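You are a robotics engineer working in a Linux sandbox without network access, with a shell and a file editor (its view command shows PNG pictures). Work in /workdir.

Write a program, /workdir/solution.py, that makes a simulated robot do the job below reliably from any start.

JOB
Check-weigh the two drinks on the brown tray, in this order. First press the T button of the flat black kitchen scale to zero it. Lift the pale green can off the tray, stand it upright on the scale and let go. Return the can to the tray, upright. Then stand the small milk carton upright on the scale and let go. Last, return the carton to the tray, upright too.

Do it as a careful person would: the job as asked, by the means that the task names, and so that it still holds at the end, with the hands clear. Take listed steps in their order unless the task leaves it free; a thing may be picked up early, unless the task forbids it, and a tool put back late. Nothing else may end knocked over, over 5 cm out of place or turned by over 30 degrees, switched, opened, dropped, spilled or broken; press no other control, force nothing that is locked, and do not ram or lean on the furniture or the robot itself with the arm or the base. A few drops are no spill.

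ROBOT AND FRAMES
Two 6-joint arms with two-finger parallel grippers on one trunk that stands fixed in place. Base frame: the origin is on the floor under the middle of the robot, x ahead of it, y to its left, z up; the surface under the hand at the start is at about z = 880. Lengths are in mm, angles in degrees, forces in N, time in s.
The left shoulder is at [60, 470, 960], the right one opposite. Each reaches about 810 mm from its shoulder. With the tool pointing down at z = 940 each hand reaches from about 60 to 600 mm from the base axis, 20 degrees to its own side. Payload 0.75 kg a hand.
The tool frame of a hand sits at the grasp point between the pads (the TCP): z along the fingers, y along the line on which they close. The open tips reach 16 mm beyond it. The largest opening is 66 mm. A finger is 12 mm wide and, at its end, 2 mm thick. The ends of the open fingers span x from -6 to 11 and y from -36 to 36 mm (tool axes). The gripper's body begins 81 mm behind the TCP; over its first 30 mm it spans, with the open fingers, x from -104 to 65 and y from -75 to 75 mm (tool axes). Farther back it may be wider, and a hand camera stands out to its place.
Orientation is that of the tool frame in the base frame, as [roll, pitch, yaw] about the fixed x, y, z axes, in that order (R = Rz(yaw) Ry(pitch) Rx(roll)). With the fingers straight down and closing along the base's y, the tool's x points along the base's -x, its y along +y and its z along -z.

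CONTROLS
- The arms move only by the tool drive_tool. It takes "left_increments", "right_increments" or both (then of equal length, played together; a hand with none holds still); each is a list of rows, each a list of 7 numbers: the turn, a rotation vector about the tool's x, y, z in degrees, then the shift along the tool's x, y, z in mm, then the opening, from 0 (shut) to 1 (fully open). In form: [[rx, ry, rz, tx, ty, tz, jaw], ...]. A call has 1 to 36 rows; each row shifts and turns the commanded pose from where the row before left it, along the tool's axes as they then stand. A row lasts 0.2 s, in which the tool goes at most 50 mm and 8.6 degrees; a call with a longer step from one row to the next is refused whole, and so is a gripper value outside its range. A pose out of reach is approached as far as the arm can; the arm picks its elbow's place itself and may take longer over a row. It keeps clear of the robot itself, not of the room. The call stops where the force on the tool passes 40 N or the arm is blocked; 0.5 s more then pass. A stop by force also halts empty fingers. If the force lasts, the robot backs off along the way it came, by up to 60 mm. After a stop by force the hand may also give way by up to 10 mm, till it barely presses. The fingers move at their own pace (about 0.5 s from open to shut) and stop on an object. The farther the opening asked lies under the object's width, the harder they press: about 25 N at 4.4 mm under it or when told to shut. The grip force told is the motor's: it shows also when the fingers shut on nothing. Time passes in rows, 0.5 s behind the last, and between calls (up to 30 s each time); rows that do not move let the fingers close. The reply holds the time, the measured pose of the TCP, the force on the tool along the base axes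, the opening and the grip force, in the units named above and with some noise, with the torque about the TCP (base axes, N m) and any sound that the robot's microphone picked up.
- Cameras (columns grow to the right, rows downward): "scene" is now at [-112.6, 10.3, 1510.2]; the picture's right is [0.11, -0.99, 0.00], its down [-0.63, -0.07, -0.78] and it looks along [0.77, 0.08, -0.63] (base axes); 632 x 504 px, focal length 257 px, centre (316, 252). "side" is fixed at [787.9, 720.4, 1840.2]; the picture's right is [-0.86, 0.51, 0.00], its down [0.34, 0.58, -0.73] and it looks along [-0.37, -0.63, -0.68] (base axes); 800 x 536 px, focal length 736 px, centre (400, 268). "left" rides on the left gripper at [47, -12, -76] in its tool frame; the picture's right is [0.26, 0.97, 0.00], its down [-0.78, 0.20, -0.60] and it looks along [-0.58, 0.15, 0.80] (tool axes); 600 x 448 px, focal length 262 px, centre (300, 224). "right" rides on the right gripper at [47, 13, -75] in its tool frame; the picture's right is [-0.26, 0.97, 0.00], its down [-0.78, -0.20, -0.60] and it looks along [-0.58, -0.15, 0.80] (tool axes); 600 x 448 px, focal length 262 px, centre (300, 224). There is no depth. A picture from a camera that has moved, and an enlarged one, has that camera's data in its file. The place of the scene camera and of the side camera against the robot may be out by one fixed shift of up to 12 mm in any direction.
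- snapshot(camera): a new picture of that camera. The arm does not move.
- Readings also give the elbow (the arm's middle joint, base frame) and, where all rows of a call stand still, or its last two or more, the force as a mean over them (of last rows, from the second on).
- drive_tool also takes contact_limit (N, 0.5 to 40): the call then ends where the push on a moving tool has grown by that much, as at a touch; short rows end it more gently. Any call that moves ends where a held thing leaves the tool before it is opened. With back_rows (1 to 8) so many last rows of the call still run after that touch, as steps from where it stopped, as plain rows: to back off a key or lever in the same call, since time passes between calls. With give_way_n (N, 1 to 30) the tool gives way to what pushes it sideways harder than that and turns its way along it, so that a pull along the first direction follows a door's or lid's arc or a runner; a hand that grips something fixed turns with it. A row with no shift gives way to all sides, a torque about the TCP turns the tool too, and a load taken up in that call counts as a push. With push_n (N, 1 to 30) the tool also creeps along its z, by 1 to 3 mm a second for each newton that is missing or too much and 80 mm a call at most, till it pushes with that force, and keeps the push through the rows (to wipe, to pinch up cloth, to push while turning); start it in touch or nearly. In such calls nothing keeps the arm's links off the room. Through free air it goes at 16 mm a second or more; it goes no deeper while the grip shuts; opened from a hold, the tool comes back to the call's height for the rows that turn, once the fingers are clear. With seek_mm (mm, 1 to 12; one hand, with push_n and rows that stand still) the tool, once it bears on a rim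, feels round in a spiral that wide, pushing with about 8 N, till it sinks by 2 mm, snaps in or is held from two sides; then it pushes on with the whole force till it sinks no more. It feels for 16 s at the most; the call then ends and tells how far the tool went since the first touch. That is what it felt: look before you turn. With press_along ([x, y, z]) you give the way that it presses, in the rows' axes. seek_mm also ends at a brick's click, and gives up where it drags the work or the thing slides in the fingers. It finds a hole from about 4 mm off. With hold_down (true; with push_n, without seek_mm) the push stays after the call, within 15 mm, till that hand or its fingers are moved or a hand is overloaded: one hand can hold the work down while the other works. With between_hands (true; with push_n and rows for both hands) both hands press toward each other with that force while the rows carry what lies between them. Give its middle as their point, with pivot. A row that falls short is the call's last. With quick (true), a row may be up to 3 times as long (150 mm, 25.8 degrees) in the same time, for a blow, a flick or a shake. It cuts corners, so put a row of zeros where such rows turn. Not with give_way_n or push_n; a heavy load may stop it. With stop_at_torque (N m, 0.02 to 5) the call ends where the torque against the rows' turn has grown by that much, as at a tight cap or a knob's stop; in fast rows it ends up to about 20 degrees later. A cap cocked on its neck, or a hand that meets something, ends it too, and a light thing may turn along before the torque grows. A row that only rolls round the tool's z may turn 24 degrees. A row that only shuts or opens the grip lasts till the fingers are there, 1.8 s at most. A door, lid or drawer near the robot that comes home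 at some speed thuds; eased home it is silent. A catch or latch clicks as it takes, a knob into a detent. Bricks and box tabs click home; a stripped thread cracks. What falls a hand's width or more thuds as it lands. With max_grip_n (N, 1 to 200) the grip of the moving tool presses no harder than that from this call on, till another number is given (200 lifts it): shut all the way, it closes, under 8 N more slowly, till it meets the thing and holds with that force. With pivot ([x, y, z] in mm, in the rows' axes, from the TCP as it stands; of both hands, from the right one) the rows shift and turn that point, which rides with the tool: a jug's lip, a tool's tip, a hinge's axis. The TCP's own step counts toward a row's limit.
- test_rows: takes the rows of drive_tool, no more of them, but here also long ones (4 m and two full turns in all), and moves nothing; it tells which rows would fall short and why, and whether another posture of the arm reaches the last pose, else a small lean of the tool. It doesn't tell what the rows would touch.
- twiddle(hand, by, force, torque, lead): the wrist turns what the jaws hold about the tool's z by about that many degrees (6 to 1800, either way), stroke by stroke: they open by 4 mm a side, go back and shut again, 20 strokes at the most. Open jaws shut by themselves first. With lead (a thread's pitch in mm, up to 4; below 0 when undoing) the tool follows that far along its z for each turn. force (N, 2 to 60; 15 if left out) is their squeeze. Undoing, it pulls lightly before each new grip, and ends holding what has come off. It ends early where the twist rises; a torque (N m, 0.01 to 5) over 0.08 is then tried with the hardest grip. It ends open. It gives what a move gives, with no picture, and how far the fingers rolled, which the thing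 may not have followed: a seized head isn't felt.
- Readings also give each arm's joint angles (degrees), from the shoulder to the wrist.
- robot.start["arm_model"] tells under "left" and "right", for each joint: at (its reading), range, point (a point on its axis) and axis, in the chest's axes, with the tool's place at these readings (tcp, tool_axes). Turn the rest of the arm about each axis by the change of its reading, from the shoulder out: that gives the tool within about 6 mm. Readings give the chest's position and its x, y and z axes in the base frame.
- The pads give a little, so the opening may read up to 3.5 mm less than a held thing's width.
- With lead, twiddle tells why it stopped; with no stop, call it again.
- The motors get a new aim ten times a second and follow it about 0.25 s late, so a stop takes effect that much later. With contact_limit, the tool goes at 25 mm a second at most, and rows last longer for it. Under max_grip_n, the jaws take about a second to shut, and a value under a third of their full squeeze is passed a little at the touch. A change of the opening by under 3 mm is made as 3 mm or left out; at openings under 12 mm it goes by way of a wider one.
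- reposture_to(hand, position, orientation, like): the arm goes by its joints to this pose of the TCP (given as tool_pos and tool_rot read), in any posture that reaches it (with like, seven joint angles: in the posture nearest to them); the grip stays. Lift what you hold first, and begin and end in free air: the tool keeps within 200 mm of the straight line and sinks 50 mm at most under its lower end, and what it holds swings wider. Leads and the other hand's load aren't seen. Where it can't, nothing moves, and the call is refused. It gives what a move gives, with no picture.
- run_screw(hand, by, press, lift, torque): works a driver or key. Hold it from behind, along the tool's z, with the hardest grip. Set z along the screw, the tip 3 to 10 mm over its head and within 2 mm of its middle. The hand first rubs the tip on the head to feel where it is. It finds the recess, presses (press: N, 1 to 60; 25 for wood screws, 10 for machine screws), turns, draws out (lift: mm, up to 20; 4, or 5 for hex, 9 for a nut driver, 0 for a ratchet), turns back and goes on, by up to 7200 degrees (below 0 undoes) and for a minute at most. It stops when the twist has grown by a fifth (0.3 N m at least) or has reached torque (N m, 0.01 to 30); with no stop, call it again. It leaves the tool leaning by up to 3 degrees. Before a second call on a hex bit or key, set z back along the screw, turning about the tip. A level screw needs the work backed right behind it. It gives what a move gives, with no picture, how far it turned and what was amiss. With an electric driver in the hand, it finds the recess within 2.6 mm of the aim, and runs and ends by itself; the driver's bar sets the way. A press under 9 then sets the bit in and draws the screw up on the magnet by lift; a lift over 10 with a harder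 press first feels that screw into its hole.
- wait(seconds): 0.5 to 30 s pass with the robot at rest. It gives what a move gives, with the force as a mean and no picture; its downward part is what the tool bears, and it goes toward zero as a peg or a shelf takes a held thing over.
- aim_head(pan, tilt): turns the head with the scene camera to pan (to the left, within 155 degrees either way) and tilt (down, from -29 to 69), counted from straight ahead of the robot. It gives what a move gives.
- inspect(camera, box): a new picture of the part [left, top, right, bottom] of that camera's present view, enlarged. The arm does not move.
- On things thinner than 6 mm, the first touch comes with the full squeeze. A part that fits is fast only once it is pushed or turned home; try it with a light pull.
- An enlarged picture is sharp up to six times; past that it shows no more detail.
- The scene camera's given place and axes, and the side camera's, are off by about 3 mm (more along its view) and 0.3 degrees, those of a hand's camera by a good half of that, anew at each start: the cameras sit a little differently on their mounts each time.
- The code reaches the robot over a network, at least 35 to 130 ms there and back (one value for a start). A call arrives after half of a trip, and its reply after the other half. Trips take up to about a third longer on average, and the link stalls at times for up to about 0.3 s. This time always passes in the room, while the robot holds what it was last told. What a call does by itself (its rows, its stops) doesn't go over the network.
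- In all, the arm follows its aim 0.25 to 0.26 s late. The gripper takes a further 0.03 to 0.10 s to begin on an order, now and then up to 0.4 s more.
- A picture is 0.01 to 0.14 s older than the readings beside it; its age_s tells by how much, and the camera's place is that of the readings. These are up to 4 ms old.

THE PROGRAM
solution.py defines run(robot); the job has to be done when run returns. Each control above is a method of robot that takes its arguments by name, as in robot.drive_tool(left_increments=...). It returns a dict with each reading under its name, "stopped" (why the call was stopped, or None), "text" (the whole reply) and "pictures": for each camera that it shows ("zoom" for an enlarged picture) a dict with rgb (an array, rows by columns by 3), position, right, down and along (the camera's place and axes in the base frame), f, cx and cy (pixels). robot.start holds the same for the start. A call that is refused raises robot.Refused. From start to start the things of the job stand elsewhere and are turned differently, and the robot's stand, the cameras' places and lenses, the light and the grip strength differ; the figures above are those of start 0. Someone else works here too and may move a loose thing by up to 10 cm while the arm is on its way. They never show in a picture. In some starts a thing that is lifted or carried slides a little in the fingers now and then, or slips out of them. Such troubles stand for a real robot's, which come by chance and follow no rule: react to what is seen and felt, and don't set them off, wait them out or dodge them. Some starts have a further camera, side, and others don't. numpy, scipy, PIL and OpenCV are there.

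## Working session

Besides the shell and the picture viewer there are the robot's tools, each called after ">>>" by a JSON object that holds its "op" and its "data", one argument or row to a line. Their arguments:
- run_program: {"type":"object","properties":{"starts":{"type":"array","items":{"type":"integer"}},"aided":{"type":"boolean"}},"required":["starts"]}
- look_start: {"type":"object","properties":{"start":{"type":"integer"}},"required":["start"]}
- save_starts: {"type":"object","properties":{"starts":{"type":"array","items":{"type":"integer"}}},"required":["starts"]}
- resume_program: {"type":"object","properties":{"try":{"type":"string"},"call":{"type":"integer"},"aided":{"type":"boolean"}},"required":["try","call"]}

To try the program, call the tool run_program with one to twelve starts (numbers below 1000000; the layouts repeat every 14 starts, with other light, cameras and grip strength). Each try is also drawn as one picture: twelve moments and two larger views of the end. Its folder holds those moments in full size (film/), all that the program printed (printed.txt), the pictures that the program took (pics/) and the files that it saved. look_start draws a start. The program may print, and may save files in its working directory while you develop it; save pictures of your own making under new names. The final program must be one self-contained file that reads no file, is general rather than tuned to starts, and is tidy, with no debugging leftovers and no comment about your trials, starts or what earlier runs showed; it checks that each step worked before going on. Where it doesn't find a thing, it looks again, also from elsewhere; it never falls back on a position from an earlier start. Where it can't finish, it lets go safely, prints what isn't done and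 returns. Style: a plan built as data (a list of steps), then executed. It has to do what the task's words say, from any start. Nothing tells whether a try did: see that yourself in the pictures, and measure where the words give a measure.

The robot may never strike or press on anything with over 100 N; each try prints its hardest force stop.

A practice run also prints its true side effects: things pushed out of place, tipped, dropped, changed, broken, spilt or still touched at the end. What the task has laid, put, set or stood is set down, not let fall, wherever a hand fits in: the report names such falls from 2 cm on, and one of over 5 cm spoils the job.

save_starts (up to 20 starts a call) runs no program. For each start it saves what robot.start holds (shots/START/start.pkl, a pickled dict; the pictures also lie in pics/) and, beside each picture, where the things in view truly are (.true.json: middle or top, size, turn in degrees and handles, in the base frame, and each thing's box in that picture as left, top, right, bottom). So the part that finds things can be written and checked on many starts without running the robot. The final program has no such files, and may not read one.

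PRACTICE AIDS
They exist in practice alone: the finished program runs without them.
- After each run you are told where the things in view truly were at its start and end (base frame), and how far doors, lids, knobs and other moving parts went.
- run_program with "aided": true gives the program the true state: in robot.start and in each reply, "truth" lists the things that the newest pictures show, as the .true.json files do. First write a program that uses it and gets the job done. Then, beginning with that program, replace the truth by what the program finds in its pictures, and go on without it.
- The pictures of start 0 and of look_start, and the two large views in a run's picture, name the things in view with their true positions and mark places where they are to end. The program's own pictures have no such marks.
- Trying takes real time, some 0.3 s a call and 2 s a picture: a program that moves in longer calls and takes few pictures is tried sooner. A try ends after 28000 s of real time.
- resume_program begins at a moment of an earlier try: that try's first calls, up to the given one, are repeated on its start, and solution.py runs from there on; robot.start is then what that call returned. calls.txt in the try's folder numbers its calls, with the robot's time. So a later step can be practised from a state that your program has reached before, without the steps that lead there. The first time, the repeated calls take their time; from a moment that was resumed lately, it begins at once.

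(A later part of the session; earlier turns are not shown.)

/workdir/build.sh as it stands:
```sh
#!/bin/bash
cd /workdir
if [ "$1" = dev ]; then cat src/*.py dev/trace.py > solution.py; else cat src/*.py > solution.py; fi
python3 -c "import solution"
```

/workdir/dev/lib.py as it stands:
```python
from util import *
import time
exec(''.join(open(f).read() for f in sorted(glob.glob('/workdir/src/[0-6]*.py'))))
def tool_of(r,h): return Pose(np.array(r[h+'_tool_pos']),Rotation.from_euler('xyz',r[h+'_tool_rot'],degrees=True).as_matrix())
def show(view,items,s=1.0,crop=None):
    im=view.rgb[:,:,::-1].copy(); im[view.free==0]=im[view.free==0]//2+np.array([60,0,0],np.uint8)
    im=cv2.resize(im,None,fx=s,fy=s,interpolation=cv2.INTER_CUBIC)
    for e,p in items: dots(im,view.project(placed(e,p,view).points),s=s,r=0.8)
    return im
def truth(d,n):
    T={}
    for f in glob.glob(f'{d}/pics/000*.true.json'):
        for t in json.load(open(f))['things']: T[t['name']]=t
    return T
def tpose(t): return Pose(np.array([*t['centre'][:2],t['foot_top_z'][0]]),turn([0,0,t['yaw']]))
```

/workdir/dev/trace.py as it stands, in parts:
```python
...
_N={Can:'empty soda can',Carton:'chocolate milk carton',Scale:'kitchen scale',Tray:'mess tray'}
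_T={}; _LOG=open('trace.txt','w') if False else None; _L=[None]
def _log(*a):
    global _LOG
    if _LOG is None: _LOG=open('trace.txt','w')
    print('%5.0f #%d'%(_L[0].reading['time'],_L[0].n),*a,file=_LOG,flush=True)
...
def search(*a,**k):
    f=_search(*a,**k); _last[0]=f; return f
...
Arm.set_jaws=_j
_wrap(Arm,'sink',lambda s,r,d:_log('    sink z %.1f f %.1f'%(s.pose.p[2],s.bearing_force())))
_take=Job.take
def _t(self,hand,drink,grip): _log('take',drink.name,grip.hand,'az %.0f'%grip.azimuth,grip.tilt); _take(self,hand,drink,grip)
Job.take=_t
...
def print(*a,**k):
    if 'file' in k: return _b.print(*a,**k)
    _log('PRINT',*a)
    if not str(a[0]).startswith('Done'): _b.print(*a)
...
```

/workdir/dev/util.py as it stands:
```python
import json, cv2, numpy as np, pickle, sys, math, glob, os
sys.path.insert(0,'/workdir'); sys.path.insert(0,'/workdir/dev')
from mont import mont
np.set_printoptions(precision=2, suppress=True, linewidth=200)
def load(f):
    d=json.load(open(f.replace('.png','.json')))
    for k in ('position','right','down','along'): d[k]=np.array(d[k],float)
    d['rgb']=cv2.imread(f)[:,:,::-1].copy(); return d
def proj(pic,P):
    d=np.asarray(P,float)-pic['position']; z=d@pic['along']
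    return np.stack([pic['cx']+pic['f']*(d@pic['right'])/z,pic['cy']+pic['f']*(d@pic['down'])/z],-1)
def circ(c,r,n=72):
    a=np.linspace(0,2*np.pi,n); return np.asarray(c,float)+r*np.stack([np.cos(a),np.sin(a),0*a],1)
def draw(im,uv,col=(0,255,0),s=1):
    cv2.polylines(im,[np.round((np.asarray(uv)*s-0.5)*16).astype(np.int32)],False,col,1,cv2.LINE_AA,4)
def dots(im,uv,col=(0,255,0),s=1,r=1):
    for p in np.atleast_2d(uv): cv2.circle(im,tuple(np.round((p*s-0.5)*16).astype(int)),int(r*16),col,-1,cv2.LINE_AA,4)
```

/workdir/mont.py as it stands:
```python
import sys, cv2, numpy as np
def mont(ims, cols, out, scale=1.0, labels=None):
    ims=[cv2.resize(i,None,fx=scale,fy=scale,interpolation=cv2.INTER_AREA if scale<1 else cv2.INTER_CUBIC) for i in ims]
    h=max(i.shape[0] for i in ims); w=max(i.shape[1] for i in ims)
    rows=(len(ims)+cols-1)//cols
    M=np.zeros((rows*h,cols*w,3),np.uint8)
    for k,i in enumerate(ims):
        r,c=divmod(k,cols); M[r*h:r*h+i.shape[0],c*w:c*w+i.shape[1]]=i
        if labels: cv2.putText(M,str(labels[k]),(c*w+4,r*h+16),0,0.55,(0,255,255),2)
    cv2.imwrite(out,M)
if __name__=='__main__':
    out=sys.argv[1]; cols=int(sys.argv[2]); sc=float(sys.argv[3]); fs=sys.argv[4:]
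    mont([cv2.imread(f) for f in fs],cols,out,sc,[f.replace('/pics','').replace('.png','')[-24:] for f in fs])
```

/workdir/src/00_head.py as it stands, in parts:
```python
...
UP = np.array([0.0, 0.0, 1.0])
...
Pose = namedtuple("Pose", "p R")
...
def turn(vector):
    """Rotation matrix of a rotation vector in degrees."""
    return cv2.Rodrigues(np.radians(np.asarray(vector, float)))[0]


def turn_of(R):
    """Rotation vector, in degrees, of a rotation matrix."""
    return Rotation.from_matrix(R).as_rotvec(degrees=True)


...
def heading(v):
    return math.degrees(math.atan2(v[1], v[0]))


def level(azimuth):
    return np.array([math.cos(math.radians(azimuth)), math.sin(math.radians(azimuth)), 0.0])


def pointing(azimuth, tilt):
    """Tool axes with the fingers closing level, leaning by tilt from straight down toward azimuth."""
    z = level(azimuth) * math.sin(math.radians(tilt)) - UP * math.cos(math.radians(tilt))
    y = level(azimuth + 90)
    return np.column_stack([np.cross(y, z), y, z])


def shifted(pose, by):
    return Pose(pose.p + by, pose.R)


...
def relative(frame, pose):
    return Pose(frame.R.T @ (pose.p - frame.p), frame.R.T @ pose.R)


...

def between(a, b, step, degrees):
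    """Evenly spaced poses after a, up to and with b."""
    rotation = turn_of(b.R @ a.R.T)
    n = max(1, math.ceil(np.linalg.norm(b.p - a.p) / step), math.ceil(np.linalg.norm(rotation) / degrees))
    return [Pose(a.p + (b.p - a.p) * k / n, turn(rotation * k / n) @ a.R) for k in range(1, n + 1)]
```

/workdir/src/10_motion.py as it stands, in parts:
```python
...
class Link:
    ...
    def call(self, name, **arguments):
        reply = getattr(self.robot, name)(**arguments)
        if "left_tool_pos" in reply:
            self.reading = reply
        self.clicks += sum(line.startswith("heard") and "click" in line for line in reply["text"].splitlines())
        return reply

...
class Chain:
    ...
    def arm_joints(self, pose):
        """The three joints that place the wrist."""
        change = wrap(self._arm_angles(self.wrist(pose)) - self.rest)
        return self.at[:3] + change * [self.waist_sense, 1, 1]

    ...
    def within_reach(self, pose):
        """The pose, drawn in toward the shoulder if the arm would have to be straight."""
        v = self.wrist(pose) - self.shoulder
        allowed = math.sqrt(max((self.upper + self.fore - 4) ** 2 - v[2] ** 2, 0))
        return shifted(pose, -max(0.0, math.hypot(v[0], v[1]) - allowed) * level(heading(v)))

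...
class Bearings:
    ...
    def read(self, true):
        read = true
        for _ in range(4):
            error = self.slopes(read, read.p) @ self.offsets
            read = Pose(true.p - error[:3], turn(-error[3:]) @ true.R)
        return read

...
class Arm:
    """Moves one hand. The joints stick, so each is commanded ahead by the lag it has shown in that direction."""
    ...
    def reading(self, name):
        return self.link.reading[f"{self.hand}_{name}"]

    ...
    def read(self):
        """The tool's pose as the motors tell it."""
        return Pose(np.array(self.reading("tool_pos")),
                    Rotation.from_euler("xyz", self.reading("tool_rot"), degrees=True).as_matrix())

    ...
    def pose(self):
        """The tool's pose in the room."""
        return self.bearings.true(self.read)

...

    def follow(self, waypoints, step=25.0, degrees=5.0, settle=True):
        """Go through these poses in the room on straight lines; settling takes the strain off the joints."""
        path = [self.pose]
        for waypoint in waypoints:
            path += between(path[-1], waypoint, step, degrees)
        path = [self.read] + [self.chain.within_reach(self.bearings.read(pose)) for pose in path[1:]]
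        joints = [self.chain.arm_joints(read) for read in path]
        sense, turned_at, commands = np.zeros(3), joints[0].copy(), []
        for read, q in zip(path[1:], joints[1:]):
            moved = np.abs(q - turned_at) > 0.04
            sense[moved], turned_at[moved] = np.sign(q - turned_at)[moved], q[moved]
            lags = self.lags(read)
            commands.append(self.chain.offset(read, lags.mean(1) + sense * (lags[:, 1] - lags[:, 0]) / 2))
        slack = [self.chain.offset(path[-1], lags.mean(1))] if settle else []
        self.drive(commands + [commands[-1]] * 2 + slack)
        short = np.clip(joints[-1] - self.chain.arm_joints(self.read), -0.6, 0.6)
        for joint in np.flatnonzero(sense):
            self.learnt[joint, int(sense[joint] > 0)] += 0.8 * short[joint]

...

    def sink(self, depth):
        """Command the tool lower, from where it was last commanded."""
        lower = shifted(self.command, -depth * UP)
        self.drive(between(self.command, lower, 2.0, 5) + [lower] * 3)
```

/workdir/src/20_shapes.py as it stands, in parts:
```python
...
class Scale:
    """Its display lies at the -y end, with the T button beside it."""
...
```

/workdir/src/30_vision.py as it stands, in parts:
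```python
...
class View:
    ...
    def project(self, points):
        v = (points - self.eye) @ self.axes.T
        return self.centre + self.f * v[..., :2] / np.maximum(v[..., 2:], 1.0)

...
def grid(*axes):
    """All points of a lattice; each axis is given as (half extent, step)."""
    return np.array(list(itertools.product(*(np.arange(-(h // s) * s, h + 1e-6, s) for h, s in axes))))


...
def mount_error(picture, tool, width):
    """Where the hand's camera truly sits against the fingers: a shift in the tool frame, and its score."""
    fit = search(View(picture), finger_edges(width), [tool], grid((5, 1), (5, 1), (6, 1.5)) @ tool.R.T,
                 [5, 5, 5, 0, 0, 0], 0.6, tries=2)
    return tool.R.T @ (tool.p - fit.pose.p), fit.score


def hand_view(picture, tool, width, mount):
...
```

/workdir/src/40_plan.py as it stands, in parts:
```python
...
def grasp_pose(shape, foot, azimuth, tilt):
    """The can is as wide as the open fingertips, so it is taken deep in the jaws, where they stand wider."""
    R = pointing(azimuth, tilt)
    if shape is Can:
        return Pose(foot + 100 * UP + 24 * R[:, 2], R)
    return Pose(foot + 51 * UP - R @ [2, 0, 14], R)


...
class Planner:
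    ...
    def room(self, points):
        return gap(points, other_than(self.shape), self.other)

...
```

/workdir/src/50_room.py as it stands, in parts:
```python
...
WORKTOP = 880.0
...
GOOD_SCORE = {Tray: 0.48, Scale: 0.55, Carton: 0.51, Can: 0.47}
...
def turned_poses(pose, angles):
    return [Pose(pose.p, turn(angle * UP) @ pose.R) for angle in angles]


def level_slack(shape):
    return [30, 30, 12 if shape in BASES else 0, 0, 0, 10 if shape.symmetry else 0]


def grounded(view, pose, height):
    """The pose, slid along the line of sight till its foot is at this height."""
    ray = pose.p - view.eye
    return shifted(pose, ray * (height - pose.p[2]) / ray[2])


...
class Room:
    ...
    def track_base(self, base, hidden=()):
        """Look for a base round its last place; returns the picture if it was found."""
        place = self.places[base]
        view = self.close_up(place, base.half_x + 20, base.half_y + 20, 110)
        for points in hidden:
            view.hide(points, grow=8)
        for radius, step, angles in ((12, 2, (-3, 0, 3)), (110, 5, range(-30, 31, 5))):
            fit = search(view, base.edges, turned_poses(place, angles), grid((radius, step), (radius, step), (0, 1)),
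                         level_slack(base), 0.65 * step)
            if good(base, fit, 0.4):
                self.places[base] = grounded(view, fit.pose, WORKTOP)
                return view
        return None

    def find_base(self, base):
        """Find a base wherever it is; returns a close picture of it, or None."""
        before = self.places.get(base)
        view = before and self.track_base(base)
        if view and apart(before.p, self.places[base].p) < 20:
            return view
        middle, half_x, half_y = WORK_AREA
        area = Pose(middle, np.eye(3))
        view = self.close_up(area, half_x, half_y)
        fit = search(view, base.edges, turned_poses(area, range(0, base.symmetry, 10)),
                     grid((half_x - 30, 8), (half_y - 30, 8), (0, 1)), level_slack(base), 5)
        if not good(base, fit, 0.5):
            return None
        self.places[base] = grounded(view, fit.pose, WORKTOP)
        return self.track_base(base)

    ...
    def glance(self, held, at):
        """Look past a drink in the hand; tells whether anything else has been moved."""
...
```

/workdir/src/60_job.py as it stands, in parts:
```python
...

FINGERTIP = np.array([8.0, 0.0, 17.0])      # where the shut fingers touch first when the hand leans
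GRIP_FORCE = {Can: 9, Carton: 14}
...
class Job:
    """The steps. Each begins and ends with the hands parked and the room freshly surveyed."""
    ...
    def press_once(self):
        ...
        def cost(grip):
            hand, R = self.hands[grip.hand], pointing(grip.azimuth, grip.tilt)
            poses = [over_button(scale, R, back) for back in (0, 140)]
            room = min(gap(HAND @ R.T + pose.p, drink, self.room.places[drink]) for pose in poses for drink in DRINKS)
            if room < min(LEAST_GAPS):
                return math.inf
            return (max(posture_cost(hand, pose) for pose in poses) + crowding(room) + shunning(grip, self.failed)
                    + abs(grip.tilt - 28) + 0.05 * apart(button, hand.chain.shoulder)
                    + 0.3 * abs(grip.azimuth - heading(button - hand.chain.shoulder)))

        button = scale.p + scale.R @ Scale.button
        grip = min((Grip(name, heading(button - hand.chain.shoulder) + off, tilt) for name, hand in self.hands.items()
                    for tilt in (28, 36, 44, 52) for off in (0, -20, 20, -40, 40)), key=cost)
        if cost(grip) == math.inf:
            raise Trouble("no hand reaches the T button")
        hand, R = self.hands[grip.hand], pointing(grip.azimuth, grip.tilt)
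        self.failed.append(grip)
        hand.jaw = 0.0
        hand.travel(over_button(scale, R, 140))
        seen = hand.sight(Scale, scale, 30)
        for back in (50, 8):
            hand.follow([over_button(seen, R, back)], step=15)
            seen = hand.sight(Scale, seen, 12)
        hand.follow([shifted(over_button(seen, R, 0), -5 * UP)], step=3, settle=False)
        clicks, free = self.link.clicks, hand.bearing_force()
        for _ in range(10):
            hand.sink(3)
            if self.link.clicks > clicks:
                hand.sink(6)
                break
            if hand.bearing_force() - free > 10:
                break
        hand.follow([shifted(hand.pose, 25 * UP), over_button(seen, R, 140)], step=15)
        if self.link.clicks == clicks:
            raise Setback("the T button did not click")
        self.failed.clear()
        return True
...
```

>>> {"op": "resume_program", "data": {
  "try": "015_start78",
  "call": 44,
  "aided": true
}}

```text
start 78: the program ran to its end; ended at 71 s after 8 calls; force stops 0; side effects: scale is still touched; picture: runs/016_start78/film.png
truly, at the start (base frame, mm): kitchen scale tare button middle [338.0, -125.0, 899.0], slid to -0.0 (shut 0.0, open 2.0); empty soda can middle [480.0, 120.0, 945.0], turned -90.0 degrees; kitchen scale middle [440.0, -114.0, 889.0], turned -117.0 degrees; mess tray middle [480.0, 170.0, 890.0], turned 0.0 degrees; chocolate milk carton middle [480.0, 250.0, 933.0], turned -90.0 degrees
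truly, at the end (base frame, mm): kitchen scale tare button middle [338.0, -125.0, 899.0], slid to -0.0 (shut 0.0, open 2.0); empty soda can middle [480.0, 120.0, 945.0], turned -90.0 degrees; kitchen scale middle [440.0, -114.0, 889.0], turned -116.0 degrees; mess tray middle [480.0, 170.0, 890.0], turned 0.0 degrees; chocolate milk carton middle [480.0, 250.0, 933.0], turned -90.0 degrees
truly, parts that move: kitchen scale tare button slides from 0 (shut) to 2 (open) mm: -0 at the start, -0 to 0.9 on the way, -0 at the end; bread bin lid turns from 0 (shut) to 78 (open) degrees: -0 at the start, -0 to -0 on the way, -0 at the end
[{'name': 'kitchen scale tare button', 'centre': [338.0, -125.0, 899.0], 'handles': [[338.0, -125.0, 900.0]], 'moves': 'slides', 'axis': [0.0, 0.0, -1.0], 'now': 0.3, 'shut_open': [0.0, 2.0]}]
[350.3, -124.3, 910.0] [-0.79, -0.78, 13.63] []
[[338.0, -125.0, 899.0]]
[350.6, -123.4, 910.1] [-0.2, 0.05, 19.43] []
[[338.0, -125.0, 899.0]]
[351.0, -122.9, 910.0] [-2.18, -1.49, 20.42] []
[[338.0, -125.0, 899.0]]
```

```bash
cd /workdir; ls runs/016_start78/pics | grep png | tr '\n' ' '; P=runs/016_start78/pics; Z=($(ls $P/*zoom.png)); python3 mont.py v/a.png 3 0.7 runs/015_start78/pics/049_right.png $(ls $P/*right.png | tail -1) ${Z[@]: -4:1} ${Z[@]: -1} runs/015_start110/pics/112_zoom.png runs/015_start110/pics/102_zoom.png; ls runs/015_start78/pics | grep right.png | tr '\n' ' '
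```

```text
056_right.png 057_zoom.png 059_zoom.png 062_zoom.png 064_zoom.png 000_right.png 031_right.png 033_right.png 036_right.png 044_right.png 047_right.png 049_right.png 
```

View /workdir/v/a.png

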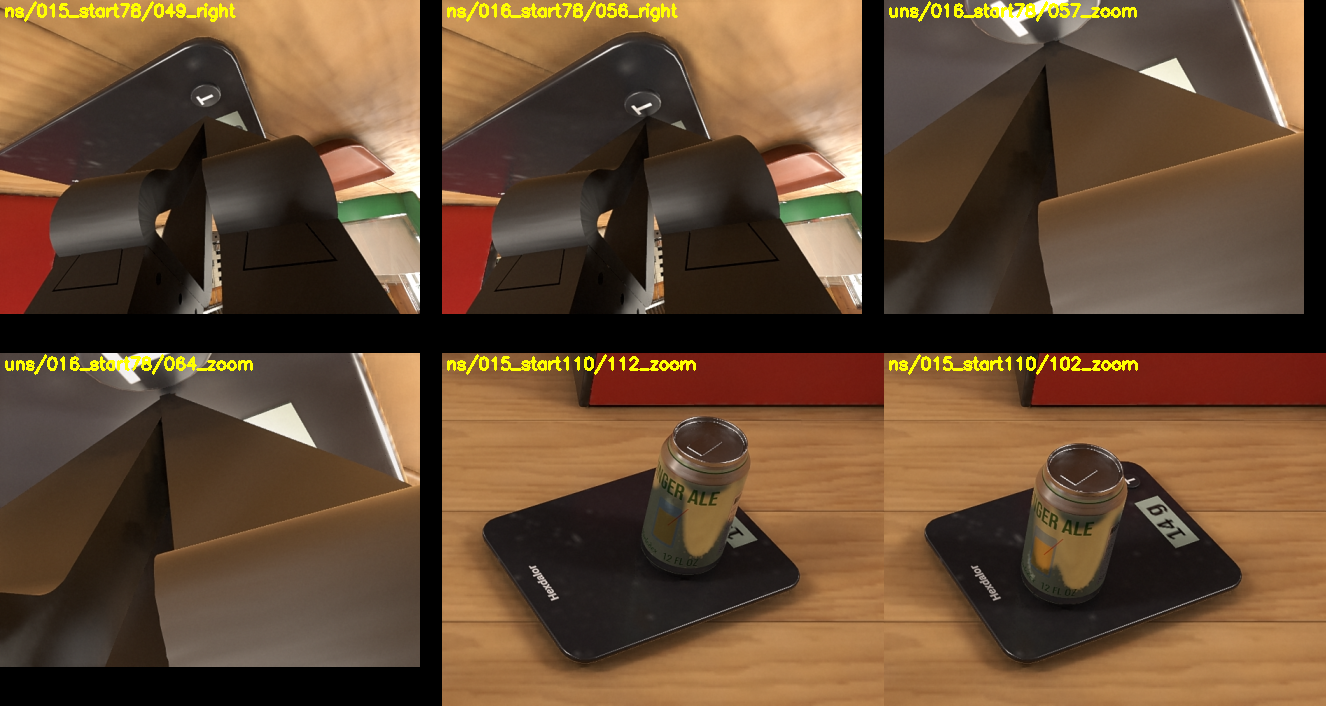

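```bash
cd /workdir; cat > solution.py <<'E'
import pickle
def run(robot):
    out=[]
    def shot(r):
        p=robot.snapshot(camera='right'); out.append((r['right_tool_pos'],r['right_tool_rot'],r['right_joint angles'],p['pictures']['right'],[t.get('now') for t in p['truth'] if 'button' in t['name']]))
    shot(robot.start)
    for k in range(5):
        shot(robot.drive_tool(right_increments=[[0,0,0,0.7,0,1.3,0]]*2+[[0]*7]*3))
    pickle.dump(out,open('o.pkl','wb'))
E
sed -n 36,46p runs/015_start78/calls.txt; grep -E "#(3[5-9]|4[01]) " runs/015_start78/trace.txt | sed 's/  */ /g' | cut -c1-170
```

```text
36 55.1 s snapshot
37 57.9 s drive_tool
38 58.0 s snapshot
39 59.8 s drive_tool
40 59.9 s snapshot
41 62.0 s drive_tool
42 63.5 s drive_tool
43 65.1 s drive_tool
44 66.8 s drive_tool
45 70.2 s drive_tool
46 71.5 s drive_tool
 55 #36 sight right scale 0.74 0.77 vs exp [ 1.7 0.9 -1.9] yaw -116.9 
 58 #37 follow r J0.0 out 340 dq [ 0. 11.8 3.1] err q [-0.13, -0.17, 0.36] cmd [-0.06, -0.62, -0.34] err [-1. -2.4 -1.3] learnt [0.07, -0.29]
 58 #38 sight right scale 0.71 0.52 vs exp [ 0.1 -1. 0.8] yaw -116.5 
 60 #39 follow r J0.0 out 359 dq [ 0.1 6.3 -0.6] err q [0.04, -0.06, 0.09] cmd [-0.06, -0.58, -0.48] err [-0.9 -1.6 -0.8] learnt [0.07, -0.24]
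 60 #40 sight right scale 0.68 0.37 vs exp [ 0.3 1.7 -1.5] yaw -116.6 
 62 #41 follow r J0.0 out 364 dq [ 0.1 2.2 -0. ] err q [-0.08, 0.19, -0.1] cmd [-0.03, 0.16, -0.95] err [ 0.1 -1.1 -1.5] learnt [0.07, -0.39]
```

>>> {"op": "resume_program", "data": {
  "try": "015_start78",
  "call": 41,
  "aided": true
}}

```text
start 78: the program ran to its end; ended at 70 s after 11 calls; force stops 0; side effects: scale is still touched; scale tare is still touched; picture: runs/017_start78/film.png
truly, at the start (base frame, mm): kitchen scale tare button middle [338.0, -125.0, 899.0], slid to -0.0 (shut 0.0, open 2.0); empty soda can middle [480.0, 120.0, 945.0], turned -90.0 degrees; kitchen scale middle [440.0, -114.0, 889.0], turned -117.0 degrees; mess tray middle [480.0, 170.0, 890.0], turned 0.0 degrees; chocolate milk carton middle [480.0, 250.0, 933.0], turned -90.0 degrees
truly, at the end (base frame, mm): kitchen scale tare button middle [338.0, -125.0, 899.0], slid to -0.0 (shut 0.0, open 2.0); empty soda can middle [480.0, 120.0, 945.0], turned -90.0 degrees; kitchen scale middle [440.0, -114.0, 889.0], turned -116.0 degrees; mess tray middle [480.0, 170.0, 890.0], turned 0.0 degrees; chocolate milk carton middle [480.0, 250.0, 933.0], turned -90.0 degrees
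truly, parts that move: kitchen scale tare button slides from 0 (shut) to 2 (open) mm: -0 at the start, -0 to 1.6 on the way, -0 at the end; bread bin lid turns from 0 (shut) to 78 (open) degrees: -0 at the start, -0 to -0 on the way, -0 at the end
```

```bash
cd /workdir; cat > dev/t22.py <<'E'
from lib import *
d='runs/015_start78/'
out=pickle.load(open('runs/017_start78/o.pkl','rb'))
p0=load(d+'pics/000_right.png')
def tool(pos,rot): return Pose(np.array(pos),Rotation.from_euler('xyz',rot,degrees=True).as_matrix())
t1=tool(*out[0][:2]); cam=relative(t1,Pose(np.array(out[0][3]['position']),np.array([out[0][3][k] for k in('right','down','along')]).T))
def tool_from(p):
    c=Pose(p['position'],np.array([p[k] for k in('right','down','along')]).T); R=c.R@cam.R.T; return Pose(c.p-R@cam.p,R)
m,sc=mount_error(p0,tool_from(p0),66); print('mount',m,sc)
ims=[]; prev=None
for pos,rot,q,pic,now in [(None,None,None,load(d+f'pics/{n}_right.png'),None) for n in ('044','047','049')]+out:
    t=tool_from({k:np.array(pic[k]) for k in('position','right','down','along')}); v=hand_view(pic,t,0,m)
    g=prev or Pose(np.array([452.,-114,885]),turn([0,0,-117]))
    r=12 if prev else 30
    f=search(v,Scale.edges,[g],grid((r,r/9),(r,r/9),(.7*r,r/9)),[20,20,20,3,3,6],max(1,r/18),6); prev=f.pose
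    b=f.pose.p+f.pose.R@Scale.button; tip=t.p+t.R@[8,0,17]
    print('%.2f %.2f'%f[1:],'button(read frame)',b,'tip-button',pointing(heading(t.R[:,1])-90,0).T@(tip-b)*[-1,1,-1],'tilt %.1f'%np.degrees(np.arccos(-t.R[2,2])),now,q)
    im=show(v,[(Scale.edges,f.pose)],2); dots(im,v.project(np.array([tip,t.p+t.R@[0,0,17]])),(0,0,255),2,2); ims.append(im[160:420,440:740])
mont(ims[2:],4,'v/a.png',1.0)
E
python3 dev/t22.py
```

```text
mount [ 0.09 -0.09  0.01] 0.7261474903966489
0.74 0.76 button(read frame) [ 342.71 -137.85  883.27] tip-button [-57.66   5.   145.01] tilt 24.2 None None
0.72 0.52 button(read frame) [ 344.16 -134.19  888.82] tip-button [-21.63   0.78  56.2 ] tilt 23.6 None None
0.68 0.37 button(read frame) [ 346.38 -130.89  887.64] tip-button [-5.92  0.05 21.76] tilt 23.6 None None
0.62 0.33 button(read frame) [ 350.86 -124.04  880.05] tip-button [-8.09  0.03 15.17] tilt 23.5 [-0.0] [49.9, 8.8, 0.0, 111.2, 0.2, 36.6, -3.3]
0.56 0.35 button(read frame) [ 349.94 -123.72  877.66] tip-button [-6.12 -0.64 16.72] tilt 23.9 [-0.0] [49.9, 9.1, 0.0, 111.1, 0.2, 36.0, -3.4]
0.56 0.34 button(read frame) [ 349.73 -127.14  878.67] tip-button [-2.06  1.2  14.71] tilt 24.1 [0.4] [49.9, 9.3, 0.0, 111.1, 0.2, 35.6, -3.4]
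0.61 0.33 button(read frame) [ 351.32 -124.14  879.48] tip-button [-3.66  0.39 12.88] tilt 24.4 [1.6] [49.9, 9.5, 0.0, 111.1, 0.3, 35.0, -3.5]
0.57 0.34 button(read frame) [ 351.22 -124.11  878.41] tip-button [-1.59  0.43 12.71] tilt 24.8 [0.7] [49.9, 9.7, 0.0, 111.2, 0.3, 34.3, -3.6]
0.56 0.34 button(read frame) [ 351.31 -124.25  878.57] tip-button [-1.    0.37 12.55] tilt 25.1 [-0.0] [49.9, 9.7, 0.0, 111.3, 0.3, 33.9, -3.6]
```

View /workdir/v/a.png

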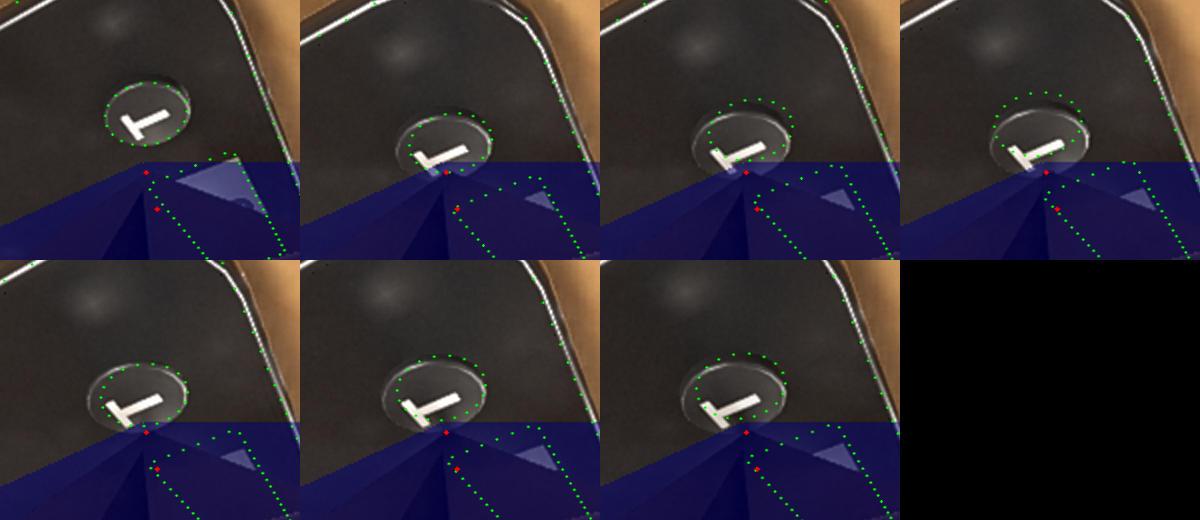

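```bash
cd /workdir; cat > dev/ed.py <<'E'
def sub(f,a,b,n=1):
    f='/workdir/'+f; s=open(f).read(); assert s.count(a)>=1,(f,a); open(f,'w').write(s.replace(a,b) if n==0 else s.replace(a,b,n))
def cut(f,a,b,new):
    f='/workdir/'+f; s=open(f).read(); i=s.index(a); j=s.index(b,i) if b else len(s); open(f,'w').write(s[:i]+new+s[j:])
E
cat > /tmp/e.py <<'E'
import sys; sys.path.insert(0,'/workdir/dev')
from ed import *
f='src/10_motion.py'
cut(f,'    def follow(self','        joints = [self.chain.arm_joints(read) for read in path]','''    def paced(self, waypoints, step, degrees):
        """Readings to pass on straight lines through these poses, a row apart; the start and the end are gentle."""
        poses = [self.pose]
        for waypoint in waypoints:
            poses += between(poses[-1], waypoint, step / 4, degrees / 4)
        reads = [self.read] + [self.chain.within_reach(self.bearings.read(pose)) for pose in poses[1:]]
        shifts = np.linalg.norm(np.diff([read.p for read in reads], axis=0), axis=1)
        turns = np.array([np.linalg.norm(turn_of(b.R @ a.R.T)) for a, b in zip(reads, reads[1:])])
        bends = np.abs(np.diff([self.chain.arm_joints(read) for read in reads], axis=0)).max(1)
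        rows = np.r_[0, np.cumsum(np.max([shifts / step, turns / degrees, bends / degrees], axis=0) + 1e-6)]
        strides = np.ones(math.ceil(rows[-1]) + 1)
        strides[[0, -1]] = 0.5
        path = [self.read]
        for place in np.interp(np.cumsum(strides) / strides.sum() * rows[-1], rows, np.arange(len(rows))):
            first = min(int(place), len(reads) - 2)
            path.append(blend(reads[first], reads[first + 1], place - first))
        return path

    def follow(self, waypoints, step=25.0, degrees=5.0, settle=True):
        """Go through these poses in the room; settling takes the strain off the joints."""
        path = self.paced(waypoints, step, degrees)
''')
sub(f,'''    def sink(self, depth):
        """Command the tool lower, from where it was last commanded."""
        lower = shifted(self.command, -depth * UP)''','''    def sink(self, depth, way=-UP):
        """Command the tool lower, from where it was last commanded."""
        lower = shifted(self.command, depth * way)''')
f='src/00_head.py'
cut(f,'def between(',None,'''def blend(a, b, share):
    return Pose(a.p + share * (b.p - a.p), turn(share * turn_of(b.R @ a.R.T)) @ a.R)


def between(a, b, step, degrees):
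    """Evenly spaced poses after a, up to and with b."""
    n = max(1, math.ceil(np.linalg.norm(b.p - a.p) / step), math.ceil(np.linalg.norm(turn_of(b.R @ a.R.T)) / degrees))
    return [blend(a, b, k / n) for k in range(1, n + 1)]


''')
f='src/50_room.py'
cut(f,'        for radius, step, angles in ((12, 2','    def find_base','''        for radius, step, angles, score in ((12, 2, (-3, 0, 3), GOOD_SCORE[base]), (110, 5, range(-30, 31, 5), 0.42)):
            fit = search(view, base.edges, turned_poses(place, angles), grid((radius, step), (radius, step), (0, 1)),
                         level_slack(base), 0.65 * step)
            if fit.score >= score and fit.seen >= 0.33:
                self.places[base] = grounded(view, fit.pose, WORKTOP)
                return view
        return None

''')
f='src/60_job.py'
sub(f,'FINGERTIP = np.array([8.0, 0.0, 17.0])      # where the shut fingers touch first when the hand leans','FINGERTIP = np.array([4.0, 0.0, 19.0])      # the point of the shut fingers that is aimed at a button')
sub(f,'abs(grip.tilt - 28)','grip.tilt')
sub(f,'for tilt in (28, 36, 44, 52)','for tilt in (18, 26, 34, 44)')
sub(f,'''        for _ in range(10):
            hand.sink(3)
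            if self.link.clicks > clicks:
                hand.sink(6)''','''        way = pointing(grip.azimuth, -20)[:, 2]         # a little inward, since the wrist gives outward
        for _ in range(10):
            hand.sink(3, way)
            if self.link.clicks > clicks:
                hand.sink(5, way)''')
E
python3 /tmp/e.py; cat > dev/probe1.py <<'E'

# ---- probe: pictures along each carry
_carry0=Job.carry
def _carry(self,hand,drink,leg):
    grip,route=leg.grip,leg.route
    poses=[grasp_pose(drink,*spot,grip.tilt) for spot in route[:-1]]
    def shot(tag):
        r=self.link.call('snapshot',camera=hand.hand)
        t=_T[_N[drink]]; c=np.array(t['centre']); pz=hand.pose
        az=heading(pz.R[:,1])-90
        _log('   inhand',drink.name,tag,'rel',(c-pz.p)@np.column_stack([level(az),level(az+90),UP]),'low',t['foot_top_z'][0],'tilt',t['tilt'],'w',hand.width,hand.reading('finger_force'),'f',np.round(hand.reading('ft_force')))
    shot('grasp'); hand.follow(poses[:1],step=6); shot('lift')
    for k in range(1,len(poses),3):
        hand.follow(poses[k:k+3],step=16,degrees=4,settle=False); shot(k)
    self.room.glance(drink,Pose(route[-2].p,np.eye(3)))
    return route[-1]
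Job.carry=_carry
_sink0=Arm.sink
def _sk(self,d,*a):
    _sink0(self,d,*a)
    if a and d==5: self.link.call('snapshot',camera=self.hand); _log('pressed')
Arm.sink=_sk
E
sed -i "s/lambda s,r,d:_log('    sink/lambda s,r,*d:_log('    sink/" dev/trace.py; ./build.sh dev; cat dev/probe1.py >> solution.py; python3 -c "import solution"
```

```text
(no output)
```

>>> {"op": "run_program", "data": {
  "starts": [103,104,82],
  "aided": true
}}

```text
start 103: the program ran to its end; ended at 322 s after 212 calls; force stops 0; side effects: none; picture: runs/018_start103/film.png
truly, at the start (base frame, mm): kitchen scale tare button middle [357.0, -57.0, 899.0], slid to -0.0 (shut 0.0, open 2.0); empty soda can middle [480.0, 70.0, 945.0], turned -90.0 degrees; kitchen scale middle [413.0, -142.0, 889.0], turned -179.0 degrees; mess tray middle [480.0, 120.0, 890.0], turned 0.0 degrees; chocolate milk carton middle [480.0, 200.0, 933.0], turned -90.0 degrees
truly, at the end (base frame, mm): kitchen scale tare button middle [357.0, -57.0, 899.0], slid to -0.0 (shut 0.0, open 2.0); empty soda can middle [480.0, 74.0, 945.0], turned -97.0 degrees; kitchen scale middle [413.0, -142.0, 889.0], turned -179.0 degrees; mess tray middle [480.0, 120.0, 890.0], turned 0.0 degrees; chocolate milk carton middle [481.0, 182.0, 933.0], turned -148.0 degrees; orange middle [366.0, -660.0, 921.0], turned -101.0 degrees; orange middle [440.0, -678.0, 919.0], turned -52.0 degrees; orange middle [354.0, -735.0, 918.0], turned -39.0 degrees
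truly, parts that move: kitchen scale tare button slides from 0 (shut) to 2 (open) mm: -0 at the start, -0 to 2 on the way, -0 at the end; salad spinner crank turns from 0 (shut) to 360 (open) degrees: 0 at the start, 0 to 0 on the way, 0 at the end

start 104: the program ran to its end; ended at 400 s after 258 calls; force stops 1, the hardest at 40 N; side effects: none; picture: runs/018_start104/film.png
truly, at the start (base frame, mm): kitchen scale tare button middle [386.0, -205.0, 899.0], slid to -0.0 (shut 0.0, open 2.0); empty soda can middle [530.0, 120.0, 945.0], turned -90.0 degrees; kitchen scale middle [483.0, -172.0, 889.0], turned -104.0 degrees; mess tray middle [530.0, 170.0, 890.0], turned 0.0 degrees; chocolate milk carton middle [530.0, 250.0, 933.0], turned -90.0 degrees
truly, at the end (base frame, mm): kitchen scale tare button middle [387.0, -205.0, 899.0], slid to -0.0 (shut 0.0, open 2.0); empty soda can middle [446.0, 109.0, 945.0], turned -91.0 degrees; kitchen scale middle [483.0, -172.0, 889.0], turned -104.0 degrees; mess tray middle [530.0, 170.0, 890.0], turned 0.0 degrees; chocolate milk carton middle [414.0, 232.0, 933.0], turned -86.0 degrees; orange middle [416.0, -610.0, 921.0], turned -101.0 degrees; orange middle [404.0, -685.0, 918.0], turned -39.0 degrees; orange middle [490.0, -628.0, 919.0], turned -52.0 degrees
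truly, parts that move: kitchen scale tare button slides from 0 (shut) to 2 (open) mm: -0 at the start, -0 to 2 on the way, -0 at the end; third island back left drawer slides from 0 (shut) to 260 (open) mm: 0 at the start, 0 to 0 on the way, 0 at the end; bread bin lid turns from 0 (shut) to 78 (open) degrees: -0 at the start, -0 to -0 on the way, -0 at the end
Trying again: the left arm was stopped: stopped in row 7 (left hand): the held thing left the tool; the commanded pose is now the measured one.
Trying again: the left arm was stopped: stopped in row 4 (left hand): the force on the tool passed its limit at 40 N (the readings are from after the stop); the commanded pose is now the measured one.

start 82: the program ran to its end; ended at 211 s after 146 calls; force stops 0; side effects: soda can tipped; picture: runs/018_start82/film.png
truly, at the start (base frame, mm): kitchen scale tare button middle [557.0, -240.0, 899.0], slid to -0.0 (shut 0.0, open 2.0); empty soda can middle [530.0, 120.0, 945.0], turned -90.0 degrees; kitchen scale middle [472.0, -184.0, 889.0], turned 24.0 degrees; mess tray middle [530.0, 170.0, 890.0], turned 0.0 degrees; chocolate milk carton middle [530.0, 250.0, 933.0], turned -90.0 degrees; orange middle [404.0, -685.0, 918.0], turned -39.0 degrees; orange middle [406.0, -782.0, 920.0], turned -171.0 degrees; orange middle [416.0, -610.0, 921.0], turned -101.0 degrees; orange middle [385.0, -854.0, 919.0], turned 124.0 degrees; orange middle [501.0, -708.0, 919.0], turned 135.0 degrees; orange crate middle [490.0, -770.0, 935.0], turned -94.0 degrees; orange middle [490.0, -628.0, 919.0], turned -52.0 degrees; orange middle [503.0, -780.0, 920.0], turned 53.0 degrees; orange middle [490.0, -865.0, 920.0], turned -141.0 degrees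; orange middle [390.0, -941.0, 921.0], turned -107.0 degrees; orange middle [592.0, -617.0, 921.0], turned 125.0 degrees
truly, at the end (base frame, mm): kitchen scale tare button middle [557.0, -240.0, 899.0], slid to -0.0 (shut 0.0, open 2.0); empty soda can middle [465.0, 134.0, 917.0], turned 37.0 degrees; kitchen scale middle [472.0, -184.0, 889.0], turned 24.0 degrees; mess tray middle [549.0, 153.0, 890.0], turned 7.0 degrees; chocolate milk carton middle [539.0, 234.0, 933.0], turned -83.0 degrees; orange middle [416.0, -610.0, 921.0], turned -101.0 degrees; orange middle [404.0, -685.0, 918.0], turned -39.0 degrees; orange middle [490.0, -628.0, 919.0], turned -52.0 degrees
truly, parts that move: kitchen scale tare button slides from 0 (shut) to 2 (open) mm: -0 at the start, -0 to 2 on the way, -0 at the end; third island back left drawer slides from 0 (shut) to 260 (open) mm: 0 at the start, 0 to 0 on the way, 0 at the end; bread bin lid turns from 0 (shut) to 78 (open) degrees: -0 at the start, -0 to -0 on the way, -0 at the end
Trying again: nothing was felt under the can.
Stopped: the can cannot be found standing upright. Not done: stand the can on the scale and let go; return the can to the tray; stand the carton on the scale and let go; return the carton to the tray; check that both drinks stand on the tray.
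```

```bash
cd /workdir; for s in 103 104 82; do echo == $s; grep -E "inhand|take|!!|PRINT T" runs/018_start$s/trace.txt | sed 's/  */ /g; s/inhand //; s/ rel//' | cut -c1-100; done
```

```text
== 103
 32 #23 PRINT Done: take bearings with the left hand.
 49 #34 PRINT Done: take bearings with the right hand.
 66 #44 !! drive_tool heard: click
 77 #52 take can right az 51 55
 95 #62 can grasp [-22. 16.4 -24. ] low 884.0 tilt 0 w 58.6 8.2 f [-1. -2. 0.]
 98 #64 can lift [-22.7 16.3 -24.7] low 923.0 tilt 0 w 58.6 8.0 f [-14. -17. -6.]
 100 #66 can 1 [-27.6 15.5 -24.8] low 915.0 tilt 2 w 58.0 6.2 f [13. 17. -2.]
 103 #68 can 4 [-30.3 13.1 -25.7] low 919.0 tilt 2 w 58.0 6.3 f [12. 16. -1.]
 105 #70 can 7 [-33.3 10.3 -25.4] low 920.0 tilt 2 w 58.0 5.9 f [11. 14. -2.]
 107 #72 can 10 [-34.7 8. -25.3] low 920.0 tilt 2 w 58.0 5.8 f [ 9. 11. -2.]
 133 #89 take can right az 16 48
 150 #98 can grasp [-29.4 11.4 -23. ] low 898.0 tilt 0 w 59.0 5.7 f [1. 4. 2.]
 152 #100 can lift [-29.6 11.2 -22.4] low 918.0 tilt 0 w 59.0 5.9 f [ 8. 10. 2.]
 155 #102 can 1 [-25. 13.4 -40.7] low 894.0 tilt 16 w 56.7 5.5 f [-7. -9. 0.]
 157 #104 can 4 [-21.9 15.9 -39.9] low 895.0 tilt 16 w 56.7 5.8 f [-12. -17. -4.]
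 160 #106 can 7 [-20.7 16.4 -40.4] low 894.0 tilt 15 w 56.7 5.5 f [-17. -24. -6.]
 196 #128 take carton left az 0 48
 213 #137 carton grasp [-5.4 -1.2 -9.8] low 884.0 tilt 0 w 56.7 13.0 f [-6. 8. -0.]
 216 #139 carton lift [ -6.1 -1.3 -10.2] low 921.0 tilt 0 w 56.7 12.8 f [ 0. 1. -8.]
 218 #141 carton 1 [ -5.5 -2.1 -10.6] low 928.0 tilt 1 w 56.7 12.8 f [ 10. -13. -4.]
 220 #143 carton 4 [ -4.9 -3.3 -10.7] low 926.0 tilt 1 w 56.7 13.1 f [ 7. -13. -3.]
 222 #145 carton 7 [ -5.8 -5.7 -10.9] low 925.0 tilt 0 w 56.7 13.0 f [-9. 10. -2.]
 224 #147 carton 10 [ -4.8 -9.3 -10.6] low 923.0 tilt 0 w 56.7 13.3 f [-6. 10. -2.]
 227 #149 carton 13 [ -4.2 -12.9 -11.1] low 923.0 tilt 0 w 56.7 13.8 f [-7. 14. -3.]
 229 #151 carton 16 [ -2.7 -16.6 -13.2] low 918.0 tilt 1 w 56.7 12.9 f [-11. 20. -6.]
 231 #153 carton 19 [ -2.2 -17.3 -13.8] low 921.0 tilt 1 w 56.7 13.4 f [-13. 25. -6.]
 257 #169 take carton left az -60 48
 274 #178 carton grasp [ -2.1 -14.6 -11.5] low 898.0 tilt 0 w 56.7 12.9 f [ 6. -10. 2.]
 276 #180 carton lift [ -1.5 -15. -11.4] low 926.0 tilt 0 w 56.7 13.2 f [-8. 13. -7.]
 279 #182 carton 1 [ -1.6 -14.9 -11.8] low 918.0 tilt 0 w 56.7 12.8 f [ 12. -20. -4.]
 282 #184 carton 4 [ -0.2 -13.7 -11.6] low 918.0 tilt 1 w 56.7 13.1 f [ 12. -16. -4.]
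 284 #186 carton 7 [ -0. -12.9 -11.2] low 922.0 tilt 1 w 56.7 13.4 f [ 10. -12. -4.]
 286 #188 carton 10 [ 0.7 -12. -11.5] low 925.0 tilt 1 w 56.7 13.0 f [ 9. -11. -4.]
 288 #190 carton 13 [ 0.8 -11.6 -11.4] low 923.0 tilt 0 w 56.7 12.6 f [-9. 8. -2.]
 291 #192 carton 16 [ 1.5 -12.4 -10.5] low 923.0 tilt 1 w 56.7 12.5 f [-13. 6. -3.]
 293 #194 carton 19 [ 1.8 -12.7 -10.3] low 924.0 tilt 1 w 56.7 13.2 f [-15. 4. -4.]
== 104
 33 #23 PRINT Done: take bearings with the left hand.
 50 #34 PRINT Done: take bearings with the right hand.
 65 #43 !! drive_tool heard: click
 76 #51 take can left az 2 74
 92 #60 can grasp [-34.2 -1.6 -34.5] low 884.0 tilt 0 w 57.1 6.9 f [ 3. -4. -1.]
 95 #62 can lift [-34.7 -1.6 -34.2] low 914.0 tilt 1 w 57.1 7.0 f [ 4. -6. -2.]
 97 #64 can 1 [-34.8 -2.6 -34.6] low 919.0 tilt 0 w 57.1 7.0 f [-11. 13. 1.]
 100 #66 can 4 [-34.6 -4.5 -34.2] low 917.0 tilt 1 w 57.1 6.6 f [-12. 15. 0.]
 102 #68 can 7 [-33.8 -7.3 -34.1] low 920.0 tilt 0 w 57.1 6.7 f [-11. 18. 2.]
 105 #70 can 10 [-33.2 -9.1 -33.7] low 917.0 tilt 1 w 57.1 6.8 f [-11. 22. 2.]
 134 #88 take can right az 14 55
 150 #97 can grasp [-24.4 5.1 -28.8] low 898.0 tilt 0 w 58.3 8.6 f [-0. -1. 1.]
 152 #99 can lift [-24.5 5.1 -28.6] low 914.0 tilt 0 w 58.3 8.1 f [ 3. 4. -1.]
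 155 #101 can 1 [-21.4 5.3 -29. ] low 914.0 tilt 4 w 58.2 9.3 f [ -8. -12. 0.]
 158 #103 can 4 [-20.1 6.7 -28.7] low 914.0 tilt 4 w 58.2 9.0 f [ -9. -15. -0.]
 160 #105 can 7 [-18.3 6.4 -28.4] low 915.0 tilt 4 w 58.2 9.4 f [-12. -21. -4.]
 162 #107 can 10 [-21.9 6.6 -28. ] low 915.0 tilt 7 w 57.5 7.0 f [-13. -24. -4.]
 189 #123 take carton left az 1 62
 206 #132 carton grasp [ 0.2 -2. -12.3] low 884.0 tilt 0 w 56.8 13.1 f [ 2. -1. 2.]
 209 #134 carton lift [ 0.6 -1.2 -12.7] low 913.0 tilt 1 w 56.8 13.4 f [ 2. -2. -7.]
 212 #135 !! drive_tool stopped in row 7 (left hand): the held thing left the tool; the commanded po
 212 #135 PRINT Trying again: the left arm was stopped: stopped in row 7 (left hand): the held thing
 221 #142 take carton left az 4 68
 240 #152 carton grasp [ 3.6 -1.2 -6.5] low 884.0 tilt 0 w 56.8 13.0 f [-1. 2. 0.]
 242 #154 carton lift [ 3. -0.9 -6.6] low 919.0 tilt 0 w 56.8 12.8 f [ 1. -2. -6.]
 245 #156 carton 1 [ 3.3 -1.8 -6.4] low 923.0 tilt 0 w 56.8 13.3 f [ 10. -10. -7.]
 247 #158 carton 4 [ 3.7 -2.4 -6.3] low 924.0 tilt 1 w 56.8 13.6 f [ 8. -12. -8.]
 249 #160 carton 7 [ 3.6 -3.3 -6.2] low 926.0 tilt 1 w 56.8 13.2 f [-7. 9. -0.]
 251 #162 carton 10 [ 4.1 -3.2 -5.9] low 924.0 tilt 0 w 56.8 13.4 f [-7. 11. 0.]
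 253 #164 carton 13 [ 3.9 -4.1 -5.5] low 922.0 tilt 1 w 56.8 12.7 f [-7. 11. 0.]
 256 #166 carton 16 [ 3.7 -5.3 -5.9] low 924.0 tilt 0 w 56.8 13.2 f [-8. 13. -0.]
 258 #168 carton 19 [ 3.3 -5.8 -6.2] low 924.0 tilt 0 w 56.8 13.7 f [-9. 15. 1.]
 261 #170 carton 22 [ 3. -8.3 -7.5] low 923.0 tilt 0 w 56.8 13.0 f [-11. 23. 1.]
 262 #172 carton 25 [ 3. -8.2 -7.7] low 923.0 tilt 0 w 56.8 12.9 f [-11. 24. -1.]
 293 #191 take carton left az -43 68
 311 #200 carton grasp [ 1.2 -7.9 -5.7] low 899.0 tilt 0 w 56.8 13.3 f [-2. 6. -0.]
 314 #202 carton lift [ 0.9 -7.7 -6. ] low 923.0 tilt 1 w 56.8 13.4 f [ 9. -14. -5.]
 315 #203 !! drive_tool stopped in row 4 (left hand): the force on the tool passed its limit at 40 N
 315 #203 PRINT Trying again: the left arm was stopped: stopped in row 4 (left hand): the force on t
 340 #218 take carton left az -42 68
 358 #227 carton grasp [ 3.7 -8. -7.9] low 898.0 tilt 0 w 56.8 13.2 f [-0. 2. -0.]
 360 #229 carton lift [ 3.3 -7.6 -7. ] low 921.0 tilt 0 w 56.8 12.7 f [-7. 13. -4.]
 363 #231 carton 1 [ 3.4 -6.3 -7.6] low 919.0 tilt 1 w 56.8 13.1 f [ 12. -19. -9.]
 365 #233 carton 4 [ 3.3 -5.1 -6.8] low 921.0 tilt 1 w 56.8 13.3 f [ 10. -16. -10.]
 368 #235 carton 7 [ 3.5 -4. -7. ] low 920.0 tilt 1 w 56.8 12.8 f [ 7. -13. -9.]
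 370 #237 carton 10 [ 3.7 -3.2 -7.4] low 922.0 tilt 1 w 56.8 13.0 f [ 6. -14. -9.]
 372 #239 carton 13 [ 3. -1.8 -8.1] low 922.0 tilt 1 w 56.8 12.8 f [ 6. -13. -9.]
 374 #241 carton 16 [ 3.7 -0.7 -7.8] low 922.0 tilt 1 w 56.8 13.0 f [-6. 10. -1.]
 376 #243 carton 19 [ 3.9 -0.3 -14.3] low 916.0 tilt 1 w 56.8 13.1 f [-7. 9. -0.]
== 82
 34 #23 PRINT Done: take bearings with the left hand.
 51 #34 PRINT Done: take bearings with the right hand.
 66 #43 !! drive_tool heard: click
 79 #51 take can left az 3 40
 96 #60 can grasp [-31.2 -4.2 -20.7] low 884.0 tilt 0 w 60.5 7.3 f [ 0. 0. -0.]
 99 #62 can lift [-31.5 -4.3 -20.2] low 917.0 tilt 0 w 60.5 7.3 f [ 11. -13. 3.]
 102 #64 can 1 [-22.7 -12.7 -39.8] low 889.0 tilt 20 w 57.0 8.1 f [ 13. -13. -0.]
 104 #66 can 4 [-18.1 -16.8 -39.5] low 893.0 tilt 21 w 57.0 8.3 f [ 11. -13. -2.]
 127 #80 PRINT Trying again: nothing was felt under the can.
```

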